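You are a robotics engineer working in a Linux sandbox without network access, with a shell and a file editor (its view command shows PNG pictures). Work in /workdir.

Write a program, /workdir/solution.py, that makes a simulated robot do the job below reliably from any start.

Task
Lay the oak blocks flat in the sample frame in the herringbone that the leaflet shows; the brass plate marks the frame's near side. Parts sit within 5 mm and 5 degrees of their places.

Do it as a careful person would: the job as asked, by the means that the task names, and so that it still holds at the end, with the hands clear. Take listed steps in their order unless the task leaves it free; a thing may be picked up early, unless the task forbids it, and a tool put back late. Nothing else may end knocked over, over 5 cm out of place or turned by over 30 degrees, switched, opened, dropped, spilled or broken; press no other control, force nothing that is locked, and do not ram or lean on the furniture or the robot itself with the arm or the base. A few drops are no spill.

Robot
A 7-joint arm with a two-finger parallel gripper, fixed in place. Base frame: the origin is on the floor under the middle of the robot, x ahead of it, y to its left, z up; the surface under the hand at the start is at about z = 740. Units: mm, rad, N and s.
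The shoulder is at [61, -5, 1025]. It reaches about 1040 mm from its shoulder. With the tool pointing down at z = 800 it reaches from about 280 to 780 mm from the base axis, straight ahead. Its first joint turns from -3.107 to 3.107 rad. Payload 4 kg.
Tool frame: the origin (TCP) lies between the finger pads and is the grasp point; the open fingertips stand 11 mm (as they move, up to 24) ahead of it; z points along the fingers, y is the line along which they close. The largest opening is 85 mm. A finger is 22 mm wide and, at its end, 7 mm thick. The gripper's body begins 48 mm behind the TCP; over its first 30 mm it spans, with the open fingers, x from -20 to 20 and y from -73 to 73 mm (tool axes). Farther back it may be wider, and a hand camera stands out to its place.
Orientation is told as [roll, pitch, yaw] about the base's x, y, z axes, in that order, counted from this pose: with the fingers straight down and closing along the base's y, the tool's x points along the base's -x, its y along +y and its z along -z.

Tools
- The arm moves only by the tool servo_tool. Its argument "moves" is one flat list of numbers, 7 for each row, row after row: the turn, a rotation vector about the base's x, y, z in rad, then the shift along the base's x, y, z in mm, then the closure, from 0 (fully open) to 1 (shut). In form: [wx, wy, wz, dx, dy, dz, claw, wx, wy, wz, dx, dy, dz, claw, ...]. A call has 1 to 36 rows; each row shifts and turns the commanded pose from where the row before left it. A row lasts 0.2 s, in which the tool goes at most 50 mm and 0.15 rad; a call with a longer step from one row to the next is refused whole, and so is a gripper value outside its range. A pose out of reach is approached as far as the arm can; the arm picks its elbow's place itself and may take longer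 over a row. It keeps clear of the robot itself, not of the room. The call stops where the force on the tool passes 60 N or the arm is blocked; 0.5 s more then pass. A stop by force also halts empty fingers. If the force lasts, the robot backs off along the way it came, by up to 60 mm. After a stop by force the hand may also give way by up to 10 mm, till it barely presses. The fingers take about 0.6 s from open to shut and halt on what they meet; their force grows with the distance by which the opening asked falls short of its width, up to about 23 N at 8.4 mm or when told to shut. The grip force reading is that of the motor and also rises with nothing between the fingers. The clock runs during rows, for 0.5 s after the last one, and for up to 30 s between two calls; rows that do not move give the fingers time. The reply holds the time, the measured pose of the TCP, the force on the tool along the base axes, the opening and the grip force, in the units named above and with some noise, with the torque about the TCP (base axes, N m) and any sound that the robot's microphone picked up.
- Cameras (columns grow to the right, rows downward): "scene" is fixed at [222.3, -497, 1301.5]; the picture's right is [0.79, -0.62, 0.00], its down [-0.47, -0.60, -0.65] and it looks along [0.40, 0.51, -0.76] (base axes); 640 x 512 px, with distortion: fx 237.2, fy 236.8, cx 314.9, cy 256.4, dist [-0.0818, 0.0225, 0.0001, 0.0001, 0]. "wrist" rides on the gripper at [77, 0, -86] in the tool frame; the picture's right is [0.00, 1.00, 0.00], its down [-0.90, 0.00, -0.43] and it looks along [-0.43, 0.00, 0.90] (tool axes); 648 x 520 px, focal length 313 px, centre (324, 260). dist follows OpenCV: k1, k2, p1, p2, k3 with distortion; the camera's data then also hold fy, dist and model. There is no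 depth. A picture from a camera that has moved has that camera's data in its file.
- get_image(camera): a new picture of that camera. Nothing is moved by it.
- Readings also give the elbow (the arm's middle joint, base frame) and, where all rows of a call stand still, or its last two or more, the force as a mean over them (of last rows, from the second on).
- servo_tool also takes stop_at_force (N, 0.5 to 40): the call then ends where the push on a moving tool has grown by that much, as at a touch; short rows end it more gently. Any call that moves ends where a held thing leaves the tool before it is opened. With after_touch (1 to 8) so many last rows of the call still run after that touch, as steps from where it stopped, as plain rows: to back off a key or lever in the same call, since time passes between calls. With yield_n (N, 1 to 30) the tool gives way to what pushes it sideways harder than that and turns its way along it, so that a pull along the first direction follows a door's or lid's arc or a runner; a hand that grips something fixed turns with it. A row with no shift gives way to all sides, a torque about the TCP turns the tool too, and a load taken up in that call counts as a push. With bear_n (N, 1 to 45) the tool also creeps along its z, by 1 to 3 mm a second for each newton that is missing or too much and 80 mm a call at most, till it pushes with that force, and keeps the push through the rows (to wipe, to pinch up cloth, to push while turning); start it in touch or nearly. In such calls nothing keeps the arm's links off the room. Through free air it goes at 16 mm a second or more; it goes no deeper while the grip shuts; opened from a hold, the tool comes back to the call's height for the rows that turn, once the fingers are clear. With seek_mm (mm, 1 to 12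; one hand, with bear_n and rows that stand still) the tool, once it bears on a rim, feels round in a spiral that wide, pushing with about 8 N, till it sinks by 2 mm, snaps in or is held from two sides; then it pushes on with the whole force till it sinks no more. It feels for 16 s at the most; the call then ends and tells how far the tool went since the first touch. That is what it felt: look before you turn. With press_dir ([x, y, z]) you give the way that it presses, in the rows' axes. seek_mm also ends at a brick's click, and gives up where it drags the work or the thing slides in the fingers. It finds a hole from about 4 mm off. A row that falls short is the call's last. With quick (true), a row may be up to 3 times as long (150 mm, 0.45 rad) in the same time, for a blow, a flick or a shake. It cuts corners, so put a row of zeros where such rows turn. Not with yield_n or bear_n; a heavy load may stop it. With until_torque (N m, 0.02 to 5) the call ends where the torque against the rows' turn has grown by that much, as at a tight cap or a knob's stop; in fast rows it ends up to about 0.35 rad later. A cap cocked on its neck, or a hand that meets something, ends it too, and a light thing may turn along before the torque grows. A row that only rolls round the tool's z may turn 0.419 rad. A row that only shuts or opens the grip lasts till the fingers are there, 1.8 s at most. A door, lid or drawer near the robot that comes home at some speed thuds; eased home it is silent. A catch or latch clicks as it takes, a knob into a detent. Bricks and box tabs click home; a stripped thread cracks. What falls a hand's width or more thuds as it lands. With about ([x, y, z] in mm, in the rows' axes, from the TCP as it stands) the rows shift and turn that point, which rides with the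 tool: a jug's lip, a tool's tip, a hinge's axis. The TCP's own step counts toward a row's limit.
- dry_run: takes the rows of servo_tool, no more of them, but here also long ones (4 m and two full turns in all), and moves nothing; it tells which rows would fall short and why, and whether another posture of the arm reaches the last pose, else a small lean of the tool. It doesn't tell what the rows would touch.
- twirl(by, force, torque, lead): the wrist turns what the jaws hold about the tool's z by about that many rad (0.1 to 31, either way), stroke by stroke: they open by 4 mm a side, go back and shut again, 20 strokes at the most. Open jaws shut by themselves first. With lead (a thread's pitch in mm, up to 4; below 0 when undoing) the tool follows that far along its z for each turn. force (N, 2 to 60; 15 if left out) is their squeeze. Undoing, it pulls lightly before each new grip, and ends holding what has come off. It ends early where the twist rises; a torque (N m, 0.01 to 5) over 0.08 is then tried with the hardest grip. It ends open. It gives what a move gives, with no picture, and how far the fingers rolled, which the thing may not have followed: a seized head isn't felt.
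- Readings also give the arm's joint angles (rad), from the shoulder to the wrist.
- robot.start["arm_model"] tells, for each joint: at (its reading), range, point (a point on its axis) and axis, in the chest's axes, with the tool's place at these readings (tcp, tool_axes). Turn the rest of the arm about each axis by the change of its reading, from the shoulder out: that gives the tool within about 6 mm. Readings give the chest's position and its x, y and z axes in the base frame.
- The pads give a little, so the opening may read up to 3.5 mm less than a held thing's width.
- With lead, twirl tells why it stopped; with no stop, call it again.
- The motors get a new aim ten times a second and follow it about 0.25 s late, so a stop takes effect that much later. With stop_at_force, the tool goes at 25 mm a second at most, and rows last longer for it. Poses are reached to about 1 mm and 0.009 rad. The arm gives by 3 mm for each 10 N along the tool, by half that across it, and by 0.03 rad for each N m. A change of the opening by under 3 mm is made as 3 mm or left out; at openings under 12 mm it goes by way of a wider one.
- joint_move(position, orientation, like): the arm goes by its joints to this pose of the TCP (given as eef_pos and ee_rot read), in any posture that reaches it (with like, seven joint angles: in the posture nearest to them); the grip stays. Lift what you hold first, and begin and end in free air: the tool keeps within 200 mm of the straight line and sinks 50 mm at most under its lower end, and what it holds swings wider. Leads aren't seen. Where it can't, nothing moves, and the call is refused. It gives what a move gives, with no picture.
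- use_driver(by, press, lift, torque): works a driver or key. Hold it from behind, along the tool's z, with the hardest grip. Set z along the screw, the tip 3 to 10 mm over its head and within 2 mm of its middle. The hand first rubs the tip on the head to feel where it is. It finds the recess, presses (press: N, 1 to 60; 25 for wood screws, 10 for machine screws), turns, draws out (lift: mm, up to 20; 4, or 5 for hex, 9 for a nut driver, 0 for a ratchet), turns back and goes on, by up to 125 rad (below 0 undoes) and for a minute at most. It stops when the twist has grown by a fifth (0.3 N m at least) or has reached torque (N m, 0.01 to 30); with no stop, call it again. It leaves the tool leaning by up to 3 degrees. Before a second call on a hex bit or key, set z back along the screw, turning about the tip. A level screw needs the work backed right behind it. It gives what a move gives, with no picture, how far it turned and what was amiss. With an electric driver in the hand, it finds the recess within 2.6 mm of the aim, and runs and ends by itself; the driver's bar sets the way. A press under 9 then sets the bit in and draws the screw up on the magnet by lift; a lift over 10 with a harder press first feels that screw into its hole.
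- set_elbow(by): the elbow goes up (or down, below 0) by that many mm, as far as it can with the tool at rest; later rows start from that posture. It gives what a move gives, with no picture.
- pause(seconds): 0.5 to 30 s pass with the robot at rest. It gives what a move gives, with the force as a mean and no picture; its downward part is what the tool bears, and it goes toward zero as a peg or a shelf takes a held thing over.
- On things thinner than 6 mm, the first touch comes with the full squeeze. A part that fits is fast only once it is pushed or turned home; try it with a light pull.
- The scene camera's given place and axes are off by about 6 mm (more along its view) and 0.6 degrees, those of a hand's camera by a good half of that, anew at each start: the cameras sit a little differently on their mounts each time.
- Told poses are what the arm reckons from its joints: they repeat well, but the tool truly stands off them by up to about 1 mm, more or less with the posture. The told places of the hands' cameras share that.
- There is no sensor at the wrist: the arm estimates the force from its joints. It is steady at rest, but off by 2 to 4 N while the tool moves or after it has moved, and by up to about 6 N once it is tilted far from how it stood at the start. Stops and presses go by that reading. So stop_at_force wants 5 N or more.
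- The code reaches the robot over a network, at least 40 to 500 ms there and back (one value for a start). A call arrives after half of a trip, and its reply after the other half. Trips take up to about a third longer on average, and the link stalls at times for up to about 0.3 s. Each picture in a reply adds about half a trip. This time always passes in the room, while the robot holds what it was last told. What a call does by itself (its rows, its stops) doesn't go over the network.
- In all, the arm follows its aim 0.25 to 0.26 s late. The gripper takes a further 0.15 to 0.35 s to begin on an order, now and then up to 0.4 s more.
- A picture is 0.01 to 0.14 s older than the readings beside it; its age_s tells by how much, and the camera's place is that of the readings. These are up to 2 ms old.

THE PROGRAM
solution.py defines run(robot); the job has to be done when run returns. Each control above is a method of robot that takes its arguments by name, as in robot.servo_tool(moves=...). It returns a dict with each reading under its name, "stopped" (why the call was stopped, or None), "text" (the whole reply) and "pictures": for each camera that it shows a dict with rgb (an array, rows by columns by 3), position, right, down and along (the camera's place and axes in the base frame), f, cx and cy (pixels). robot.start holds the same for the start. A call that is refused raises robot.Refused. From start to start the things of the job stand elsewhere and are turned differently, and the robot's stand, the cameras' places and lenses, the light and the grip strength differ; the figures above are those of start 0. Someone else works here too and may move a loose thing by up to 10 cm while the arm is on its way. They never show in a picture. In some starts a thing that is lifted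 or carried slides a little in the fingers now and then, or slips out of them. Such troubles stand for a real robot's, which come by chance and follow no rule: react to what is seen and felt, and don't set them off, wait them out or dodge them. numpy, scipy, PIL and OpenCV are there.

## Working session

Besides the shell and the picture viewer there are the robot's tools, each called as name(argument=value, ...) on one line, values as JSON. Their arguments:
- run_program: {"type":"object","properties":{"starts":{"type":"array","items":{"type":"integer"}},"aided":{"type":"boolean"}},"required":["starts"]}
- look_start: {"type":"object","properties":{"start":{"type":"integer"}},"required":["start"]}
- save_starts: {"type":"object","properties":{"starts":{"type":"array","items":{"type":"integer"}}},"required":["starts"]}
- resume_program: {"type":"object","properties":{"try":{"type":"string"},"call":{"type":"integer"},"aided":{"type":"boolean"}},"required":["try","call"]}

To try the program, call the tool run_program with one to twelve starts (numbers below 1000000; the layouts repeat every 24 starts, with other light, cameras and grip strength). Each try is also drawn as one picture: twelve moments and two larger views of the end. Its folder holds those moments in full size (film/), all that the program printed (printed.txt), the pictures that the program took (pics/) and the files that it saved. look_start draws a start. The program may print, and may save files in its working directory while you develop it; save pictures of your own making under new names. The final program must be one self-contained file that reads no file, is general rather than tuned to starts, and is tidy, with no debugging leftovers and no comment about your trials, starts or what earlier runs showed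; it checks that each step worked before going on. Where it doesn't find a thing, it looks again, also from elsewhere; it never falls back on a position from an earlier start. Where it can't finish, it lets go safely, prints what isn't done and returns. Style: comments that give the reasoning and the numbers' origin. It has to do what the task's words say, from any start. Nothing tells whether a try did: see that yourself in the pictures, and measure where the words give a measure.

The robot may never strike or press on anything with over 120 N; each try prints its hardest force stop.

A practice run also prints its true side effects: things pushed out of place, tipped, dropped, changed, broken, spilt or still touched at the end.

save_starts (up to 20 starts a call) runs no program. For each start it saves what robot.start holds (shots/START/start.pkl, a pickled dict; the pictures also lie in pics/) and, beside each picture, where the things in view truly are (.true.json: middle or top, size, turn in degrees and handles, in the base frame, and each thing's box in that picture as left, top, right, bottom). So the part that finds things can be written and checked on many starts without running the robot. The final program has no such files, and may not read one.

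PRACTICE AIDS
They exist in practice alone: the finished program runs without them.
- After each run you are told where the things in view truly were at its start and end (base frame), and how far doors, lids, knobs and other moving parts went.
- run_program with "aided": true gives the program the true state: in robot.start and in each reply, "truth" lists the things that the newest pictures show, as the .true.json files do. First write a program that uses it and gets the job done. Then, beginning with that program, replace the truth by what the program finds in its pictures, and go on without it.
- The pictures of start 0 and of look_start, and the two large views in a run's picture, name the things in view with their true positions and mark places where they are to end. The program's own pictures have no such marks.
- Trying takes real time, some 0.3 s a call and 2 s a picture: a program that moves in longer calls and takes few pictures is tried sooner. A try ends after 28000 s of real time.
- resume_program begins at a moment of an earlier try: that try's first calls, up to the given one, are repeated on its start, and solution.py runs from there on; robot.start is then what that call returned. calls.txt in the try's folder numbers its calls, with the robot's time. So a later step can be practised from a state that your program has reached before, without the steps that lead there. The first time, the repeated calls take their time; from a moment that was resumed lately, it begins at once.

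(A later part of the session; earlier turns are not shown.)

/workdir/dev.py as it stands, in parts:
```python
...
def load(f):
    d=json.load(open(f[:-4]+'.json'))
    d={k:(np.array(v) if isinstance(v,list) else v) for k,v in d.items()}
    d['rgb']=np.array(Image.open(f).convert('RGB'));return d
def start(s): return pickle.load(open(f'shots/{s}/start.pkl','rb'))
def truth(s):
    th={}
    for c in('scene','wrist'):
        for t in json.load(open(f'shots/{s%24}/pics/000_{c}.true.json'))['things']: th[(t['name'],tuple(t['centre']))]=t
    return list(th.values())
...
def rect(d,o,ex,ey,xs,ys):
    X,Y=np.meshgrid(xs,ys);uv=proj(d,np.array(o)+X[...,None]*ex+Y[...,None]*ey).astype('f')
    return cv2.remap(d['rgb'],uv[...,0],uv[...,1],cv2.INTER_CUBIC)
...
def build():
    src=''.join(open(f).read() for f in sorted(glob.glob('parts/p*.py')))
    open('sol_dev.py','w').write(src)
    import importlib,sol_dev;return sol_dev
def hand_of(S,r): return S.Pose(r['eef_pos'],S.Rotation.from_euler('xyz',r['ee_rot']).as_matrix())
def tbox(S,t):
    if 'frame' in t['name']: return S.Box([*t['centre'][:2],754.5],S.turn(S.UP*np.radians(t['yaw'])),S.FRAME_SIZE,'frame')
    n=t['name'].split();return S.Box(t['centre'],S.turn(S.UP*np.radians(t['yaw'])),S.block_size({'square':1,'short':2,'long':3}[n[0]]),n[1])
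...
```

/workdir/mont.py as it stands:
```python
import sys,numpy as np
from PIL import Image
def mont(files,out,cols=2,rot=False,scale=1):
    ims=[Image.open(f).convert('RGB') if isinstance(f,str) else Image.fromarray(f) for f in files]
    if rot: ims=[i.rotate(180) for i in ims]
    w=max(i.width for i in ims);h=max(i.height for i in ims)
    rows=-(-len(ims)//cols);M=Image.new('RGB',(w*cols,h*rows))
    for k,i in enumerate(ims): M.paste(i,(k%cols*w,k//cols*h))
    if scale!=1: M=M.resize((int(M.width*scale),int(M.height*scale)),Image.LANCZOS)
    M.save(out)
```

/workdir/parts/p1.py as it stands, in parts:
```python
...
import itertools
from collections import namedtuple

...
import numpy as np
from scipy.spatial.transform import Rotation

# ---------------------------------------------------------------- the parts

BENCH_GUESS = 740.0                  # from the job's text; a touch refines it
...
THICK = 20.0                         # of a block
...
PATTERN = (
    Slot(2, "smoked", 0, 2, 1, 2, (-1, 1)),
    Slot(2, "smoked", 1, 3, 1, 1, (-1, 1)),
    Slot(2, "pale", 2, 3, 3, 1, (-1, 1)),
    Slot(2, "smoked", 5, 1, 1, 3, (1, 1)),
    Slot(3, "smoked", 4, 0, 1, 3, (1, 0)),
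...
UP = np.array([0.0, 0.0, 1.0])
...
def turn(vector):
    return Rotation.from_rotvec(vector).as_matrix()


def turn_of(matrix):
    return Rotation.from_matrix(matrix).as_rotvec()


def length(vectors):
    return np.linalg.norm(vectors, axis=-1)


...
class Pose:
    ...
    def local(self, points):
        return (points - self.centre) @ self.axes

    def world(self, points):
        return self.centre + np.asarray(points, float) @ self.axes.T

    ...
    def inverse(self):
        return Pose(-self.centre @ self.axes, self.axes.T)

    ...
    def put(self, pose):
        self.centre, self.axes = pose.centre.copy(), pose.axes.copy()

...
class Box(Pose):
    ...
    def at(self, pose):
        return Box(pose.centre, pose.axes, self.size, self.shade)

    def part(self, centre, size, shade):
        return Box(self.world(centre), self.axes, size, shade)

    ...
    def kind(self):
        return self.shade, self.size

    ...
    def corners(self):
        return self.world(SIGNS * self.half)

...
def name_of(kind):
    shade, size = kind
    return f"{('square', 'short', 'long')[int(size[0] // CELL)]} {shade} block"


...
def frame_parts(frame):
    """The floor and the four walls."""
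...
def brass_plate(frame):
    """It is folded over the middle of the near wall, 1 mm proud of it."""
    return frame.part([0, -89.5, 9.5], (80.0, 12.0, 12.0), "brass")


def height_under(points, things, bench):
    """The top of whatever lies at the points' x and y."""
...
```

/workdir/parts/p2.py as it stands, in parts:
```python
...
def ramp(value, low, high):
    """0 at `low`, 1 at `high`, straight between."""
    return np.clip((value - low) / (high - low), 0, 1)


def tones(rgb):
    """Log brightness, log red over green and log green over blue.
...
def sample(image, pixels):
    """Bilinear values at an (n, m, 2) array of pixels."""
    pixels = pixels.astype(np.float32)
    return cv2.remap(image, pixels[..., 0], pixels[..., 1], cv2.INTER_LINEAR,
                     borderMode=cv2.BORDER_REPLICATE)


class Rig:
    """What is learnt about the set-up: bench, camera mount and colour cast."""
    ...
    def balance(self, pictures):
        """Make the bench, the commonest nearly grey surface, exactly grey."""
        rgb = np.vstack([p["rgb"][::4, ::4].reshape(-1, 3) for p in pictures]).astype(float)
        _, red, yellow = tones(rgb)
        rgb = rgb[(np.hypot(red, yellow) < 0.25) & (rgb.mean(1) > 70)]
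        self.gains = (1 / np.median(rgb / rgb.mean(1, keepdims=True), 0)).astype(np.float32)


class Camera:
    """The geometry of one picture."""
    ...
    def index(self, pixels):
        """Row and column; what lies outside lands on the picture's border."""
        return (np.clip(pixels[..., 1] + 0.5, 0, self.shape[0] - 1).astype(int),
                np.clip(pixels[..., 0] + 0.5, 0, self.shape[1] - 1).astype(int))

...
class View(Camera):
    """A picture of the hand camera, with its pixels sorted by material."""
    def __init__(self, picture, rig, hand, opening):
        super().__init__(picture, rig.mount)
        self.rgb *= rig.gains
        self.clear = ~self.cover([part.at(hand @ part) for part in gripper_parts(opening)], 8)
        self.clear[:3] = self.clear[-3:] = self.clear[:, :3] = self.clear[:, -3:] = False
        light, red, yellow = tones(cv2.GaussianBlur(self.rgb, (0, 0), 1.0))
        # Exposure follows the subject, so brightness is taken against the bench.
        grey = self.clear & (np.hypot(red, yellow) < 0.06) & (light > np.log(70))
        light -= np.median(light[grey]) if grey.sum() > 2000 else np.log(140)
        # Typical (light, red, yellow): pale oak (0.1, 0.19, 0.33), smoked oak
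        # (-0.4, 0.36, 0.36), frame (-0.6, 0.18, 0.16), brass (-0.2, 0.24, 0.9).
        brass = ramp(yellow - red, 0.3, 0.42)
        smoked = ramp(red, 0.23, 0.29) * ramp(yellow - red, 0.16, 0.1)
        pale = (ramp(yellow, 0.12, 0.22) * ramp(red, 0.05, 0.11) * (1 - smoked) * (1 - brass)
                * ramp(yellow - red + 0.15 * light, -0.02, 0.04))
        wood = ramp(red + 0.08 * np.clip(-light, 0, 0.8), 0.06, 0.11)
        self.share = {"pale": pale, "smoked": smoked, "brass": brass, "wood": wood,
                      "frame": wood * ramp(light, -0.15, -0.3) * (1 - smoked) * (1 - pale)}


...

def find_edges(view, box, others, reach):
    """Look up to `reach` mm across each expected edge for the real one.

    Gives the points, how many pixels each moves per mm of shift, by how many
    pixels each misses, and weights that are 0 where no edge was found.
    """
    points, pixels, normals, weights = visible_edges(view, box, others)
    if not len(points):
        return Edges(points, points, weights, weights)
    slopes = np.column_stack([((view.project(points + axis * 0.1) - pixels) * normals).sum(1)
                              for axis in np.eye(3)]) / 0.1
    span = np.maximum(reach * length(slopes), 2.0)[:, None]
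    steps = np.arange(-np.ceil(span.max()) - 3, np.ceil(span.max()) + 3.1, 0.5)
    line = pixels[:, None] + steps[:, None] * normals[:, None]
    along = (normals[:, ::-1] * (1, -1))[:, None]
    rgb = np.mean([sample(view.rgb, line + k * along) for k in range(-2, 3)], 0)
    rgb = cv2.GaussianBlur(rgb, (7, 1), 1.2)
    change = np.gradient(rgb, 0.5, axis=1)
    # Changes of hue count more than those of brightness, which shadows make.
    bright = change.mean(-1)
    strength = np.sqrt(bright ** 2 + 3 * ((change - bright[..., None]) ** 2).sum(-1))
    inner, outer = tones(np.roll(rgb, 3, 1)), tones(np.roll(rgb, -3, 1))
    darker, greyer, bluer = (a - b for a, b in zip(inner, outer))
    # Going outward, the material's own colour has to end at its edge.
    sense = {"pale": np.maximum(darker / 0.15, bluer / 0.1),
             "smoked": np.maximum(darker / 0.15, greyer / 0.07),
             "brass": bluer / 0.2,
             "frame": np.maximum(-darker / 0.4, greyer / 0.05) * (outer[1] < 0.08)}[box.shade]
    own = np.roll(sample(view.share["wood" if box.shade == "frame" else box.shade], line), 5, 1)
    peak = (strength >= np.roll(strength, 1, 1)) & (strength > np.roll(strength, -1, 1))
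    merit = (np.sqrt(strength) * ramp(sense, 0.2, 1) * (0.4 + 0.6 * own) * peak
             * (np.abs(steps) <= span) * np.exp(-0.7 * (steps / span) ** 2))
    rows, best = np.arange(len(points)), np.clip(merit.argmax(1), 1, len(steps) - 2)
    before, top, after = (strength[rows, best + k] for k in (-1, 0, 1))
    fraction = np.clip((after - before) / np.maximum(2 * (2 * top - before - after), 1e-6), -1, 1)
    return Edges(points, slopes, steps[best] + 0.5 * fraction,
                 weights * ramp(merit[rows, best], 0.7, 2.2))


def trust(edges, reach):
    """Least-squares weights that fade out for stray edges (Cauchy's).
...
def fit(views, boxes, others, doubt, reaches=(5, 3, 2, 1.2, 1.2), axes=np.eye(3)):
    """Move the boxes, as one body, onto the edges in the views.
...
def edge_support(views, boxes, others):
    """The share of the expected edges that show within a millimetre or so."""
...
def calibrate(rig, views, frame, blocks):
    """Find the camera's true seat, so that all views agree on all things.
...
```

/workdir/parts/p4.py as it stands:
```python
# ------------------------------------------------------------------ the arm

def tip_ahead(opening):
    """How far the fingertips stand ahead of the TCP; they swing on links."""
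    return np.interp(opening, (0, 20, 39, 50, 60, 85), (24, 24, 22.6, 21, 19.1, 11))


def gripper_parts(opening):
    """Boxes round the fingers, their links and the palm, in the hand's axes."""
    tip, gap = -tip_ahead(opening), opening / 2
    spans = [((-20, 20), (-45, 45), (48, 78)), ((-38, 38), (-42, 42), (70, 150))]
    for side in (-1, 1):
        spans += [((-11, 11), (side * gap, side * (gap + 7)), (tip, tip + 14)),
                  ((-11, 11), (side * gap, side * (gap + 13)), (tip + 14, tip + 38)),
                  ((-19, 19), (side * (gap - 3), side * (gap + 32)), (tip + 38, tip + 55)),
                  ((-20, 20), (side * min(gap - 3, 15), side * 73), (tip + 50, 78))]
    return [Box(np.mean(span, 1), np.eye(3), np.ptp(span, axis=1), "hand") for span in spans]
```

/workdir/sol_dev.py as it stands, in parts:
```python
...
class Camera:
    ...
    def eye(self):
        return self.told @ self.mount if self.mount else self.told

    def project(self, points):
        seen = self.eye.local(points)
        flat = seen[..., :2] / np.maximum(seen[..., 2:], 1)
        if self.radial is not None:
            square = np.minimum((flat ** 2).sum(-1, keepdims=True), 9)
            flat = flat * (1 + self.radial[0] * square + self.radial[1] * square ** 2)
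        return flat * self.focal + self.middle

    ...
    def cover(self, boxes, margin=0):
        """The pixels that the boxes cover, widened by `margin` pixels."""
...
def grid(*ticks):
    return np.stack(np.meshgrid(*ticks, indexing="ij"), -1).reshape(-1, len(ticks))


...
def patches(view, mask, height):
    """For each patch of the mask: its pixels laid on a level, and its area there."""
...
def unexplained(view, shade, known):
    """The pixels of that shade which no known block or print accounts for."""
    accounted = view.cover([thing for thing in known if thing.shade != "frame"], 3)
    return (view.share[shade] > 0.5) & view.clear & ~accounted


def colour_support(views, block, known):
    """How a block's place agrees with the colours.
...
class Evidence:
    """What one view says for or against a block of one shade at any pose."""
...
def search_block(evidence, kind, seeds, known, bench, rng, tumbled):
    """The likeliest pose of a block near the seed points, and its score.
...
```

View /workdir/pics/a.png

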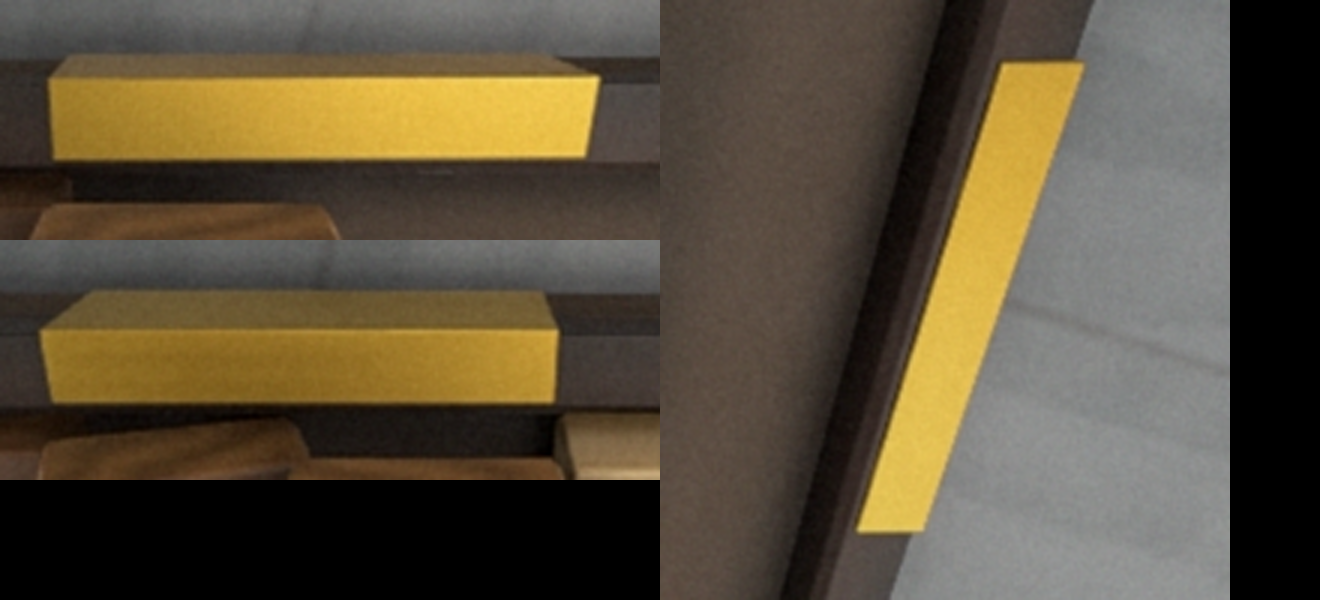

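```bash
cd /workdir && python - <<'EOF'
import re
s=open('parts/p2.py').read()
old=s[s.index("    rgb = np.mean([sample(view.rgb, line + k * along)"):s.index("    inner, outer = tones(")]
new='''    rgb = np.mean([sample(view.rgb, line + k * along) for k in range(-2, 3)], 0)
    # Blur mixes light, not grey levels: only with the gamma of 2.2 undone does
    # the steepest change lie on the edge, whichever side is the brighter.
    steepness = contrast(rgb ** 2.2)
    strength = contrast(rgb)
    rgb = cv2.GaussianBlur(rgb, (7, 1), 1.2)
'''
s=s.replace(old,new)
s=s.replace("peak = (strength >= np.roll(strength, 1, 1)) & (strength > np.roll(strength, -1, 1))","peak = (steepness >= np.roll(steepness, 1, 1)) & (steepness > np.roll(steepness, -1, 1))").replace("(strength[rows, best + k]","(steepness[rows, best + k]")
s=s.replace('''def find_edges(''','''def contrast(rgb):
    """Change per pixel along rows that are sampled at half pixels.

    Hue counts more than brightness, which shadows change too.
    """
    change = np.gradient(cv2.GaussianBlur(rgb, (7, 1), 1.2), 0.5, axis=1)
    bright = change.mean(-1)
    return np.sqrt(bright ** 2 + 3 * ((change - bright[..., None]) ** 2).sum(-1))


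def find_edges(''')
open('parts/p2.py','w').write(s)
s=open('parts/p1.py').read()
s=s.replace('''    """It is folded over the middle of the near wall, 1 mm proud of it."""
    return frame.part([0, -89.5, 9.5], (80.0, 12.0, 12.0), "brass")''','''    """Its top face, on the middle of the near wall."""
    return frame.part([0, -89.8, 15.1], (80.0, 11.0, 0.2), "brass")''')
open('parts/p1.py','w').write(s)
EOF
cat > t.py <<'EOF'
from dev import *
S=build();rng=np.random.default_rng(0)
C=pickle.load(open('cal.pkl','rb'));out={}
for s in (1,2,16,19):
    _,_,fr,B,lf=C[s]
    D=pickle.load(open(f'runs/007_start{s}/data.pkl','rb'))
    rig=S.Rig();rig.balance([d['pic'] for d in D[:6]])
    V=[S.View(d['pic'],rig,hand_of(S,d['reply']),d['reply']['width']) for d in D[:9]]
    B=[tbox(S,t) for t in truth(s) if 'block' in t['name']]
    S.calibrate(rig,V,fr,B);out[s]=(rig,V,fr,B,lf)
    M=[hand_of(S,d['reply']).inverse()@S.Camera(d['pic']).told for d in D]
    M=np.array([np.r_[m.centre,1000*S.turn_of(m.axes@M[0].axes.T)] for m in M])
    print(s,rig.mount.centre,'told mount',M.mean(0),M.std(0),abs(M-M.mean(0)).max(0))
    A=[];b=[];zs=[]
    for d in D[6:]:
        if d['tag'] not in('cal','laid'): continue
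        v=S.View(d['pic'],rig,hand_of(S,d['reply']),d['reply']['width'])
        O=[tbox(S,t) for t in d['truth'] if 'block' in t['name']]
        f=fr.at(fr);S.fit([v],[f],O,(1,1,1,0,0,.01),(2,1.2,1.2));zs.append(f.centre-fr.centre)
        p=S.brass_plate(f);e=S.find_edges(v,p,O,2)
        if len(e.points)<10: continue
        l=p.local(e.points);sl=e.slopes@p.axes;w=np.sqrt(S.trust(e,2))
        A.append(np.c_[sl[:,0]*(l[:,0]>39.9),sl[:,0]*(l[:,0]<-39.9),sl[:,1]*(l[:,1]>5.4),sl[:,1]*(l[:,1]<-5.4),sl[:,2]]*w[:,None]);b.append(e.misses*w)
    print(' brass',np.linalg.lstsq(np.vstack(A),np.concatenate(b),rcond=None)[0],'frame',np.mean(zs,0),np.std(zs,0))
print(D[0]['pic']['right'],D[0]['pic']['position'],D[0]['reply']['ee_rot'])
pickle.dump(out,open('cal.pkl','wb'))
EOF
python t.py
```

```text
1 [ 1.34  0.73 -0.27] told mount [-76.45   0.16  86.18   1.27   3.31  -1.11] [0.33 0.47 0.23 1.98 1.36 0.74] [0.84 0.91 0.71 3.88 3.31 1.66]
 brass [-0.21  0.26  0.19 -0.05  0.04] frame [-0.32  0.    0.14] [0.3  0.33 0.23]
2 [ 1.66  3.69 -3.69] told mount [-76.99   0.35  86.19  -0.85   1.65  -1.52] [0.55 0.36 0.21 0.68 0.88 0.62] [1.51 0.91 0.9  1.66 2.16 2.39]
 brass [-0.27  0.29  0.41  0.04  0.33] frame [-0.25 -0.01  0.25] [0.25 0.29 0.22]
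16 [2.37 0.19 3.65] told mount [-76.6    0.25  86.2    0.56   1.47  -0.39] [0.46 0.46 0.19 0.6  0.8  0.65] [1.12 0.97 0.47 1.46 2.2  1.34]
 brass [-0.34  0.05  0.33 -0.04  0.13] frame [-0.15 -0.03  0.12] [0.31 0.4  0.14]
19 [ 1.36  2.37 -1.55] told mount [-77.08   0.37  86.2   -0.     0.79  -0.02] [0.44 0.48 0.17 0.55 0.78 0.64] [1.09 1.33 0.36 1.21 1.61 1.53]
 brass [-0.1   0.18  0.51 -0.07  0.09] frame [ 0.06 -0.19  0.09] [0.28 0.26 0.19]
[1. 0. 0.] [ 540.4 -101.5 1139.7] [0.0, -0.3, -1.571]
```

```bash
cd /workdir && cat > t.py <<'EOF'
from dev import *
S=build()
for s in (1,2,16,19):
    D=pickle.load(open(f'runs/007_start{s}/data.pkl','rb'))
    H=[hand_of(S,d['reply']) for d in D];P=[S.Camera(d['pic']).told for d in D]
    A=np.vstack([np.c_[h.axes,np.eye(3)] for h in H]);b=np.concatenate([p.centre-h.centre for p,h in zip(P,H)])
    x=np.linalg.lstsq(A,b,rcond=None)[0];print(s,x,(A@x-b).reshape(-1,3).std(0))
    M0=H[0].axes.T@P[0].axes
    b=np.concatenate([S.turn_of(p.axes@M0.T@h.axes.T) for p,h in zip(P,H)])*1000
    x=np.linalg.lstsq(A,b,rcond=None)[0];print('  rot',x,(A@x-b).reshape(-1,3).std(0))
print(list(D[20]['pic']['right']),list(D[20]['pic']['down']),list(D[20]['pic']['position']),D[20]['reply'])
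EOF
python t.py
```

```text
1 [-76.81   0.04  86.47  -0.61  -0.11  -0.29] [0.19 0.21 0.23]
  rot [ 2.18  1.88 -0.67  1.16 -2.51 -0.44] [0.8  0.66 0.72]
2 [-76.78  -0.01  87.32  -0.01  -0.72  -1.13] [0.19 0.21 0.21]
  rot [-0.54  1.71  1.13  0.47 -0.14 -2.66] [0.8  0.64 0.64]
16 [-76.84   0.07  86.97  -0.35  -0.57  -0.77] [0.17 0.18 0.18]
  rot [ 0.4   1.69 -2.19 -0.45  0.33  1.8 ] [0.58 0.65 0.65]
19 [-76.76   0.01  86.65   0.66  -0.41  -0.45] [0.16 0.19 0.16]
  rot [-0.35  0.78 -0.04 -0.53 -0.17  0.02] [0.61 0.6  0.64]
[np.float64(-0.3068), np.float64(-0.9517), np.float64(-0.0017)] [np.float64(-0.8593), np.float64(0.2763), np.float64(0.4303)] [np.float64(439.4), np.float64(-5.6), np.float64(905.8)] {'stopped': None, 'text': "time: 72.3\neef_pos: [365.7, 18.6, 819.6]\nee_rot: [-0.002, 0.0, 2.829]\ncontact_force: [1.5, 0.1, -0.2]\ntorque: [-0.15, 0.05, 0.13]\nwidth: 39.5\ngrasp_force: 24.1\njoint angles: [0.162, 0.407, 0.14, 2.279, -0.129, 0.463, -0.232]\nelbow: [226.2, 22.1, 1410.9]\njoints allow a turn about the tool's z of: [4.014, -4.712]\nchest position: [0.0, -0.0, 1024.8]\nchest axes: [[1.0, 0.0, 0.0], [0.0, 1.0, 0.0], [0.0, 0.0, 1.0]]", 'time': 72.3, 'eef_pos': [365.7, 18.6, 819.6], 'ee_rot': [-0.002, 0.0, 2.829], 'contact_force': [1.5, 0.1, -0.2], 'torque': [-0.15, 0.05, 0.13], 'width': 39.5, 'grasp_force': 24.1, 'joint angles': [0.162, 0.407, 0.14, 2.279, -0.129, 0.463, -0.232], 'elbow': [226.2, 22.1, 1410.9], "joints allow a turn about the tool's z of": [4.014, -4.712], 'chest position': [0.0, -0.0, 1024.8], 'chest axes': [[1.0, 0.0, 0.0], [0.0, 1.0, 0.0], [0.0, 0.0, 1.0]]}
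```

```bash
cd /workdir && sed -i 's/frame.part(\[0, -89.8, 15.1\], (80.0, 11.0, 0.2), "brass")/frame.part([0, -89.65, 15.2], (79.6, 11.3, 0.2), "brass")/' parts/p1.py && cat > t.py <<'EOF'
from dev import *
S=build();C=pickle.load(open('cal.pkl','rb'));ims=[]
for s in (1,2,16,19):
    rig,_,fr,B,lf=C[s]
    D=pickle.load(open(f'runs/007_start{s}/data.pkl','rb'))
    L=[d for d in D if d['tag']=='laid'];d=L[7];d2=[d for d in D if d['tag']=='hover'][3]
    for d in (d,d2):
        v=S.View(d['pic'],rig,hand_of(S,d['reply']),d['reply']['width'])
        l,r,y=S.tones(cv2.GaussianBlur(v.rgb,(0,0),1))
        ims+=[v.rgb.clip(0,255).astype('u1')[:400],(np.dstack([v.share[k] for k in('smoked','pale','frame')])*255).astype('u1')[:400]]
    T={}
    for d in D:
        if d['tag'] not in('laid','hover'): continue
        v=S.View(d['pic'],rig,hand_of(S,d['reply']),d['reply']['width']);t=np.dstack(S.tones(cv2.GaussianBlur(v.rgb,(0,0),1)))
        g=v.clear&(np.hypot(t[...,1],t[...,2])<.06)&(t[...,0]>np.log(70));t[...,0]-=np.median(t[...,0][g])
        O=[tbox(S,k) for k in d['truth'] if 'block' in k['name']]
        for b in O+[fr.part([0,0,-6.5],(240,160,20),'floor'),fr.part([0,89,4.5],(260,5,20),'rim')]:
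            P=b.world(S.grid(np.linspace(-.7,.7,12),np.linspace(-.7,.7,8),[1])*b.half);e=v.eye.centre
            if S.length(b.centre-e)>260: continue
            i=v.index(v.project(P));ok=v.clear[i]
            if b.shade in('floor','rim'): ok&=~v.cover(O,15)[i]
            T.setdefault(b.shade,[]).append(t[i][ok])
    for k in T:
        a=np.vstack(T[k]);a=np.c_[a,a[:,2]-a[:,1]];print(s,k,*np.percentile(a,[5,50,95],0).T)
mont(ims,'pics/a.png',4,scale=.55)
EOF
python t.py
```

```text
1 smoked [-0.64 -0.36 -0.1 ] [0.25 0.31 0.37] [0.18 0.29 0.4 ] [-0.07 -0.03  0.04]
1 pale [-0.08  0.1   0.27] [0.15 0.18 0.21] [0.25 0.31 0.38] [0.08 0.13 0.18]
1 floor [-0.91 -0.57 -0.34] [0.15 0.18 0.2 ] [0.13 0.16 0.18] [-0.04 -0.02  0.  ]
1 rim [-0.74 -0.64 -0.51] [0.09 0.14 0.23] [0.05 0.08 0.16] [-0.09 -0.06 -0.03]
2 pale [-0.13  0.04  0.21] [0.14 0.17 0.21] [0.25 0.31 0.37] [0.1  0.14 0.18]
2 smoked [-0.64 -0.42 -0.21] [0.27 0.31 0.36] [0.21 0.28 0.38] [-0.08 -0.03  0.03]
2 floor [-0.75 -0.55 -0.35] [0.15 0.18 0.2 ] [0.12 0.15 0.18] [-0.05 -0.03  0.  ]
2 rim [-0.84 -0.75 -0.37] [0.1  0.14 0.17] [0.01 0.06 0.1 ] [-0.13 -0.08 -0.05]
16 smoked [-0.58 -0.35 -0.16] [0.25 0.31 0.36] [0.19 0.29 0.4 ] [-0.08 -0.02  0.05]
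16 pale [-0.35  0.07  0.28] [0.14 0.18 0.25] [0.24 0.31 0.38] [0.04 0.13 0.18]
16 floor [-0.73 -0.44 -0.31] [0.14 0.17 0.2 ] [0.11 0.14 0.17] [-0.06 -0.03 -0.  ]
16 rim [-0.85 -0.71 -0.41] [0.07 0.13 0.2 ] [0.02 0.08 0.12] [-0.09 -0.06 -0.02]
19 smoked [-0.53 -0.32 -0.17] [0.27 0.31 0.37] [0.2  0.28 0.4 ] [-0.07 -0.03  0.04]
19 pale [-0.05  0.1   0.24] [0.15 0.18 0.21] [0.25 0.31 0.39] [0.09 0.13 0.19]
19 floor [-0.78 -0.57 -0.34] [0.15 0.18 0.2 ] [0.13 0.16 0.19] [-0.04 -0.02  0.  ]
19 rim [-0.89 -0.57 -0.46] [0.09 0.13 0.19] [0.05 0.07 0.11] [-0.1  -0.07 -0.04]
```

View /workdir/pics/a.png

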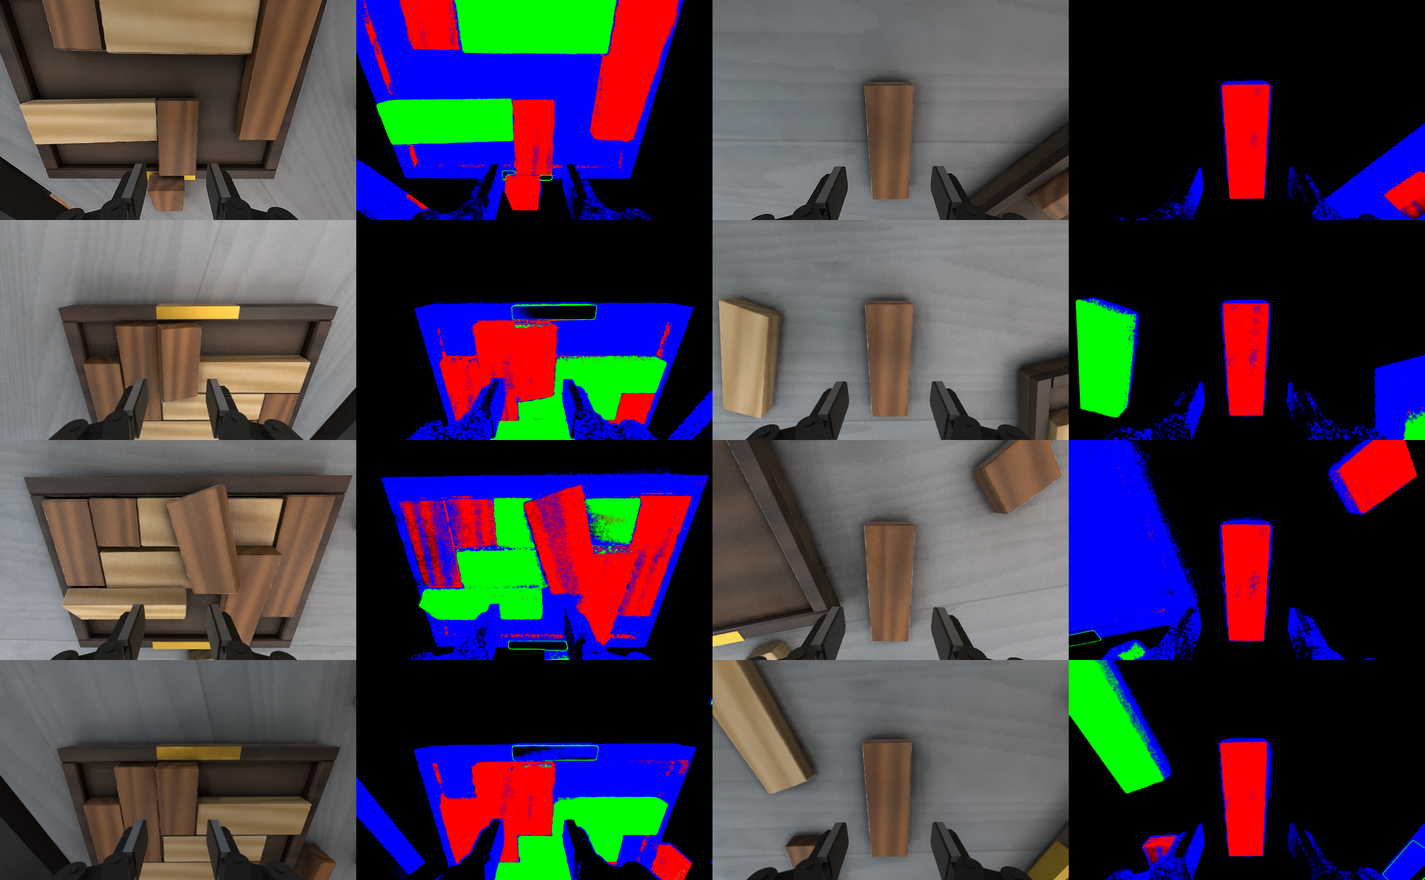

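```bash
cd /workdir && python - <<'EOF'
s=open('parts/p2.py').read()
s=s.replace("smoked = ramp(red, 0.23, 0.29) * ramp(yellow - red, 0.16, 0.1)","smoked = (ramp(red - 0.08 * ramp(light, -0.7, -1.4), 0.21, 0.26)\n                  * ramp(yellow - red, 0.15, 0.09))")
s=s.replace("pale oak (0.1, 0.19, 0.33), smoked oak\n        # (-0.4, 0.36, 0.36)","pale oak (0.1, 0.18, 0.31), smoked oak\n        # (-0.4, 0.32, 0.30)")
open('parts/p2.py','w').write(s)
EOF
cat > parts/p3b.py <<'EOF'
class Bench:
    """Where the frame, the leaflet and the blocks were last seen."""

    def __init__(self):
        self.rig = Rig()
        self.rng = np.random.default_rng(0)
        self.frame = self.leaflet = None
        self.blocks = []

    def things(self, but=None):
        fixed = frame_parts(self.frame) + [self.leaflet] * (self.leaflet is not None)
        return fixed + [block for block in self.blocks if block is not but]

    @property
    def missing(self):
        return Counter(map(kind_of, PATTERN)) - Counter(block.kind for block in self.blocks)

    def ground(self, point):
        return float(height_under(point, frame_parts(self.frame)[:1], self.rig.bench))

    def is_flat(self, block):
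        """Whether it lies on a broad face, right on the bench or the frame's floor."""
        rise = block.corners[:, 2].max() - THICK - self.ground(block.centre)
        return rise < 3.5 and block.tilt < 0.07

    def level(self, block):
        block.axes = turn(UP * block.yaw)
        block.centre[2] = self.ground(block.centre) + THICK / 2

    def measure(self, block, views, reach=5):
        """Fit the block anew; tells whether the views bear out that it is there."""
        others, trial = self.things(but=block), block.at(block)
        reaches = [r for r in (8, 5, 3, 2, 1.2, 1.2) if r <= reach]
        if self.is_flat(trial):
            fit(views, [trial], others, (reach, reach, 0, 0, 0, 0.1), reaches)
        # Depth is told only from near, or by views from different sides.
        if len(views) > 1 or length(views[0].eye.centre - block.centre) < 230:
            fit(views, [trial], others, (3, 3, 3, 0.1, 0.1, 0.1), reaches)
        if self.is_flat(trial):
            self.level(trial)
            fit(views, [trial], others, (3, 3, 0, 0, 0, 0.1), reaches[-3:])
        _, filled, spilt = colour_support(views, trial, others)
        edges = edge_support(views, [trial], others)
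        LOG('   measure', name_of(block.kind), trial.centre, round(np.degrees(trial.yaw), 1), round(np.degrees(trial.tilt), 1), np.array([filled, spilt, edges]))  #DEV
        if filled < 0.6 or spilt > 0.08 or edges < 0.6:
            return False
        block.put(trial)
        return True

    def review(self, views):
        """Forget the blocks that should show in the views and do not."""
        for block in list(self.blocks):
            sight, filled, spilt = colour_support(views, block, self.things())
            if sight > 0.7 and (filled < 0.6 or spilt > 0.15) and not self.measure(block, views, 8):
                self.blocks.remove(block)

    def discover(self, views, tumbled):
        """Search for the missing blocks wherever their colour is unaccounted for."""
        leads = []
        for view, shade in itertools.product(views, sorted({shade for shade, _ in self.missing})):
            mask = unexplained(view, shade, self.things())
            for points, area in patches(view, mask, self.rig.bench + THICK):
                # From a third of a square block's top to three long blocks.
                if 500 < area < 18000 and length(points.mean(0) - SHOULDER) < 1100:
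                    leads.append((length(points.mean(0) - view.eye.centre), view, shade, points))
        tried = []
        for _, view, shade, points in sorted(leads, key=lambda lead: lead[0]):
            kinds = [kind for kind in self.missing if kind[0] == shade]
            known, spot = self.things(), points.mean(0)
            still = unexplained(view, shade, known)[view.index(view.project(points))]
            if not kinds or still.mean() < 0.3 or any(length(spot - old) < 15 for old in tried):
                continue
            tried.append(spot)
            seeing = [v for v in views if v.clear[v.index(v.project(points))].mean() > 0.6]
            seeing = sorted(seeing, key=lambda v: length(spot - v.eye.centre))[:3]
            evidence = [Evidence(v, shade, known) for v in seeing]
            found = [search_block(evidence, kind, points[still], known, self.rig.bench,
                                  self.rng, tumbled) for kind in kinds]
            _, block = max(found, key=lambda pair: pair[0])
            LOG('  lead', shade, spot, len(seeing), np.array([f[0] for f in found]))  #DEV
            if self.measure(block, seeing):
                self.blocks.append(block)


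EOF
python - <<'EOF'
s=open('/workdir/parts/p1.py').read()
s=s.replace("from collections import namedtuple","from collections import Counter, namedtuple")
s=s.replace("from scipy.spatial.transform import Rotation\n","from scipy.spatial.transform import Rotation\nnp.set_printoptions(precision=2, suppress=True, linewidth=200)  #DEV\ndef LOG(*a): print(*a, file=open('log.txt', 'a'))  #DEV\n")
open('/workdir/parts/p1.py','w').write(s)
s=open('/workdir/parts/p4.py').read()
s=s.replace("def tip_ahead","SHOULDER = np.array([60.0, 0.0, 1025.0])\n\n\ndef tip_ahead",1)
open('/workdir/parts/p4.py','w').write(s)
EOF
cat > t.py <<'EOF'
from dev import *
S=build();S.LOG=print;C=pickle.load(open('cal.pkl','rb'));ims=[]
for s in (1,2,16,19):
    _,_,fr,B,lf=C[s]
    D=pickle.load(open(f'runs/007_start{s}/data.pkl','rb'))
    W=S.Bench();rig=W.rig;rig.balance([d['pic'] for d in D[:6]])
    V=[S.View(d['pic'],rig,hand_of(S,d['reply']),d['reply']['width']) for d in D[:9]]
    W.frame,W.leaflet=fr,lf;t0=time.time()
    S.calibrate(rig,V,fr,[]);print(rig.mount.centre,C[s][0].mount.centre)
    S.LOG=print if s==2 else lambda *a:None
    W.discover(V,False)
    print(s,time.time()-t0,W.missing,[min(S.length(b.centre-a.centre) for a in B if a.kind==b.kind).round(1).item() for b in W.blocks])
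EOF
python t.py
```

```text
[ 0.93  0.66 -0.3 ] [ 1.34  0.73 -0.27]
1 8.306173086166382 Counter() [0.1, 0.2, 0.3, 0.1, 0.1, 0.0, 0.1, 0.2, 0.2, 0.1, 0.1]
[ 1.57  3.57 -3.73] [ 1.66  3.69 -3.69]
  lead pale [ 448.39 -195.89  760.  ] 3 [8277.6  6591.22 4823.14]
   measure long pale block [ 442.34 -254.45  750.  ] -97.4 0.0 [0.94 0.   0.87]
  lead pale [434.   174.55 760.  ] 3 [15768.63 10322.58  5326.97]
   measure long pale block [440.7  186.98 750.  ] 7.1 0.0 [0.9  0.   0.97]
  lead smoked [661.82 -37.95 760.  ] 3 [2720.67 5424.69 -965.47]
   measure square smoked block [683.65 -43.19 750.  ] 109.0 0.0 [0.89 0.   0.93]
  lead smoked [514.39 235.53 760.  ] 3 [ 9513.03  4832.29 13814.1 ]
   measure long smoked block [534.06 257.79 750.  ] -0.9 0.0 [0.87 0.   0.99]
  lead pale [ 641.82 -200.39  760.  ] 3 [ 7912.03 13008.5   7127.51]
   measure short pale block [ 644.1  -203.15  750.  ] -27.1 0.0 [0.94 0.   0.91]
  lead smoked [ 543.91 -250.48  760.  ] 3 [11802.76  5748.95  5601.  ]
   measure short smoked block [ 543.31 -254.21  750.  ] -2.7 0.0 [0.91 0.   1.  ]
  lead pale [682.33 294.93 760.  ] 3 [-1317.11  6544.84]
   measure square pale block [685.01 299.15 750.  ] -40.6 0.0 [0.9  0.   0.93]
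  lead smoked [406.   314.27 760.  ] 3 [10372.84  6607.62  5312.49]
   measure short smoked block [403.9  322.71 750.  ] 92.5 0.0 [0.77 0.   1.  ]
  lead smoked [ 657.63 -338.26  760.  ] 3 [6274.39 4292.93]
   measure square smoked block [ 660.37 -343.79  750.  ] 158.4 0.0 [0.82 0.   1.  ]
  lead pale [537.55 391.11 760.  ] 3 [16588.62]
   measure long pale block [536.38 397.73 750.  ] 158.2 0.0 [0.88 0.   0.93]
  lead smoked [ 566.95 -422.9   760.  ] 3 [15616.31]
   measure long smoked block [ 565.02 -432.64  750.  ] 54.3 0.0 [0.84 0.   1.  ]
2 7.865852117538452 Counter() [0.2, 0.1, 0.2, 0.3, 0.2, 0.2, 0.2, 0.3, 0.3, 0.2, 0.3]
[2.16 0.06 3.7 ] [2.37 0.19 3.65]
16 7.94745135307312 Counter() [0.1, 0.2, 0.0, 1.7, 0.3, 0.2, 0.2, 0.3, 0.2, 0.2, 0.2]
[ 1.21  2.27 -1.54] [ 1.36  2.37 -1.55]
19 7.504605531692505 Counter() [0.1, 0.1, 0.1, 0.1, 4.1, 0.2, 0.3, 0.2, 0.1, 0.2, 0.2]
```

```bash
cd /workdir && cat > t.py <<'EOF'
from dev import *
ims=[]
print(set(tuple(start(s)['chest position']) for s in range(24)))
ext=[]
for s in range(24):
    T=[t for t in truth(s) if 'block' in t['name']]
    d=start(s)['pictures']['scene']
    xs=np.arange(900,-900,-5.);ys=np.arange(1250,150,-5.)
    im=rect(d,[0,0,740],np.array([0,1,0]),np.array([1,0,0]),xs,ys).copy()
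    for t in T:
        cv2.circle(im,(int((900-t['centre'][1])/5),int((1250-t['centre'][0])/5)),21,(255,0,0),1)
    cv2.putText(im,str(s),(5,20),0,.7,(255,255,0),2)
    ims.append(im)
mont(ims,'pics/a.png',4)
EOF
python t.py
```

```text
{(0.0, 0.0, 1024.7), (0.0, -0.3, 1024.7), (0.2, -0.0, 1024.8), (0.1, -0.1, 1024.9), (0.0, 0.0, 1024.9), (0.1, 0.0, 1024.7), (0.1, -0.2, 1024.8), (-0.1, 0.1, 1024.8), (0.0, 0.1, 1024.9), (-0.1, -0.0, 1024.9), (0.0, -0.1, 1024.8), (-0.1, -0.2, 1024.7), (-0.1, -0.1, 1024.8), (0.1, 0.1, 1024.9), (0.1, -0.2, 1024.9), (0.1, 0.0, 1025.0), (-0.0, 0.0, 1024.8), (-0.1, 0.0, 1025.0), (0.3, -0.2, 1024.9), (0.3, 0.2, 1024.8), (0.1, -0.0, 1024.8)}
```

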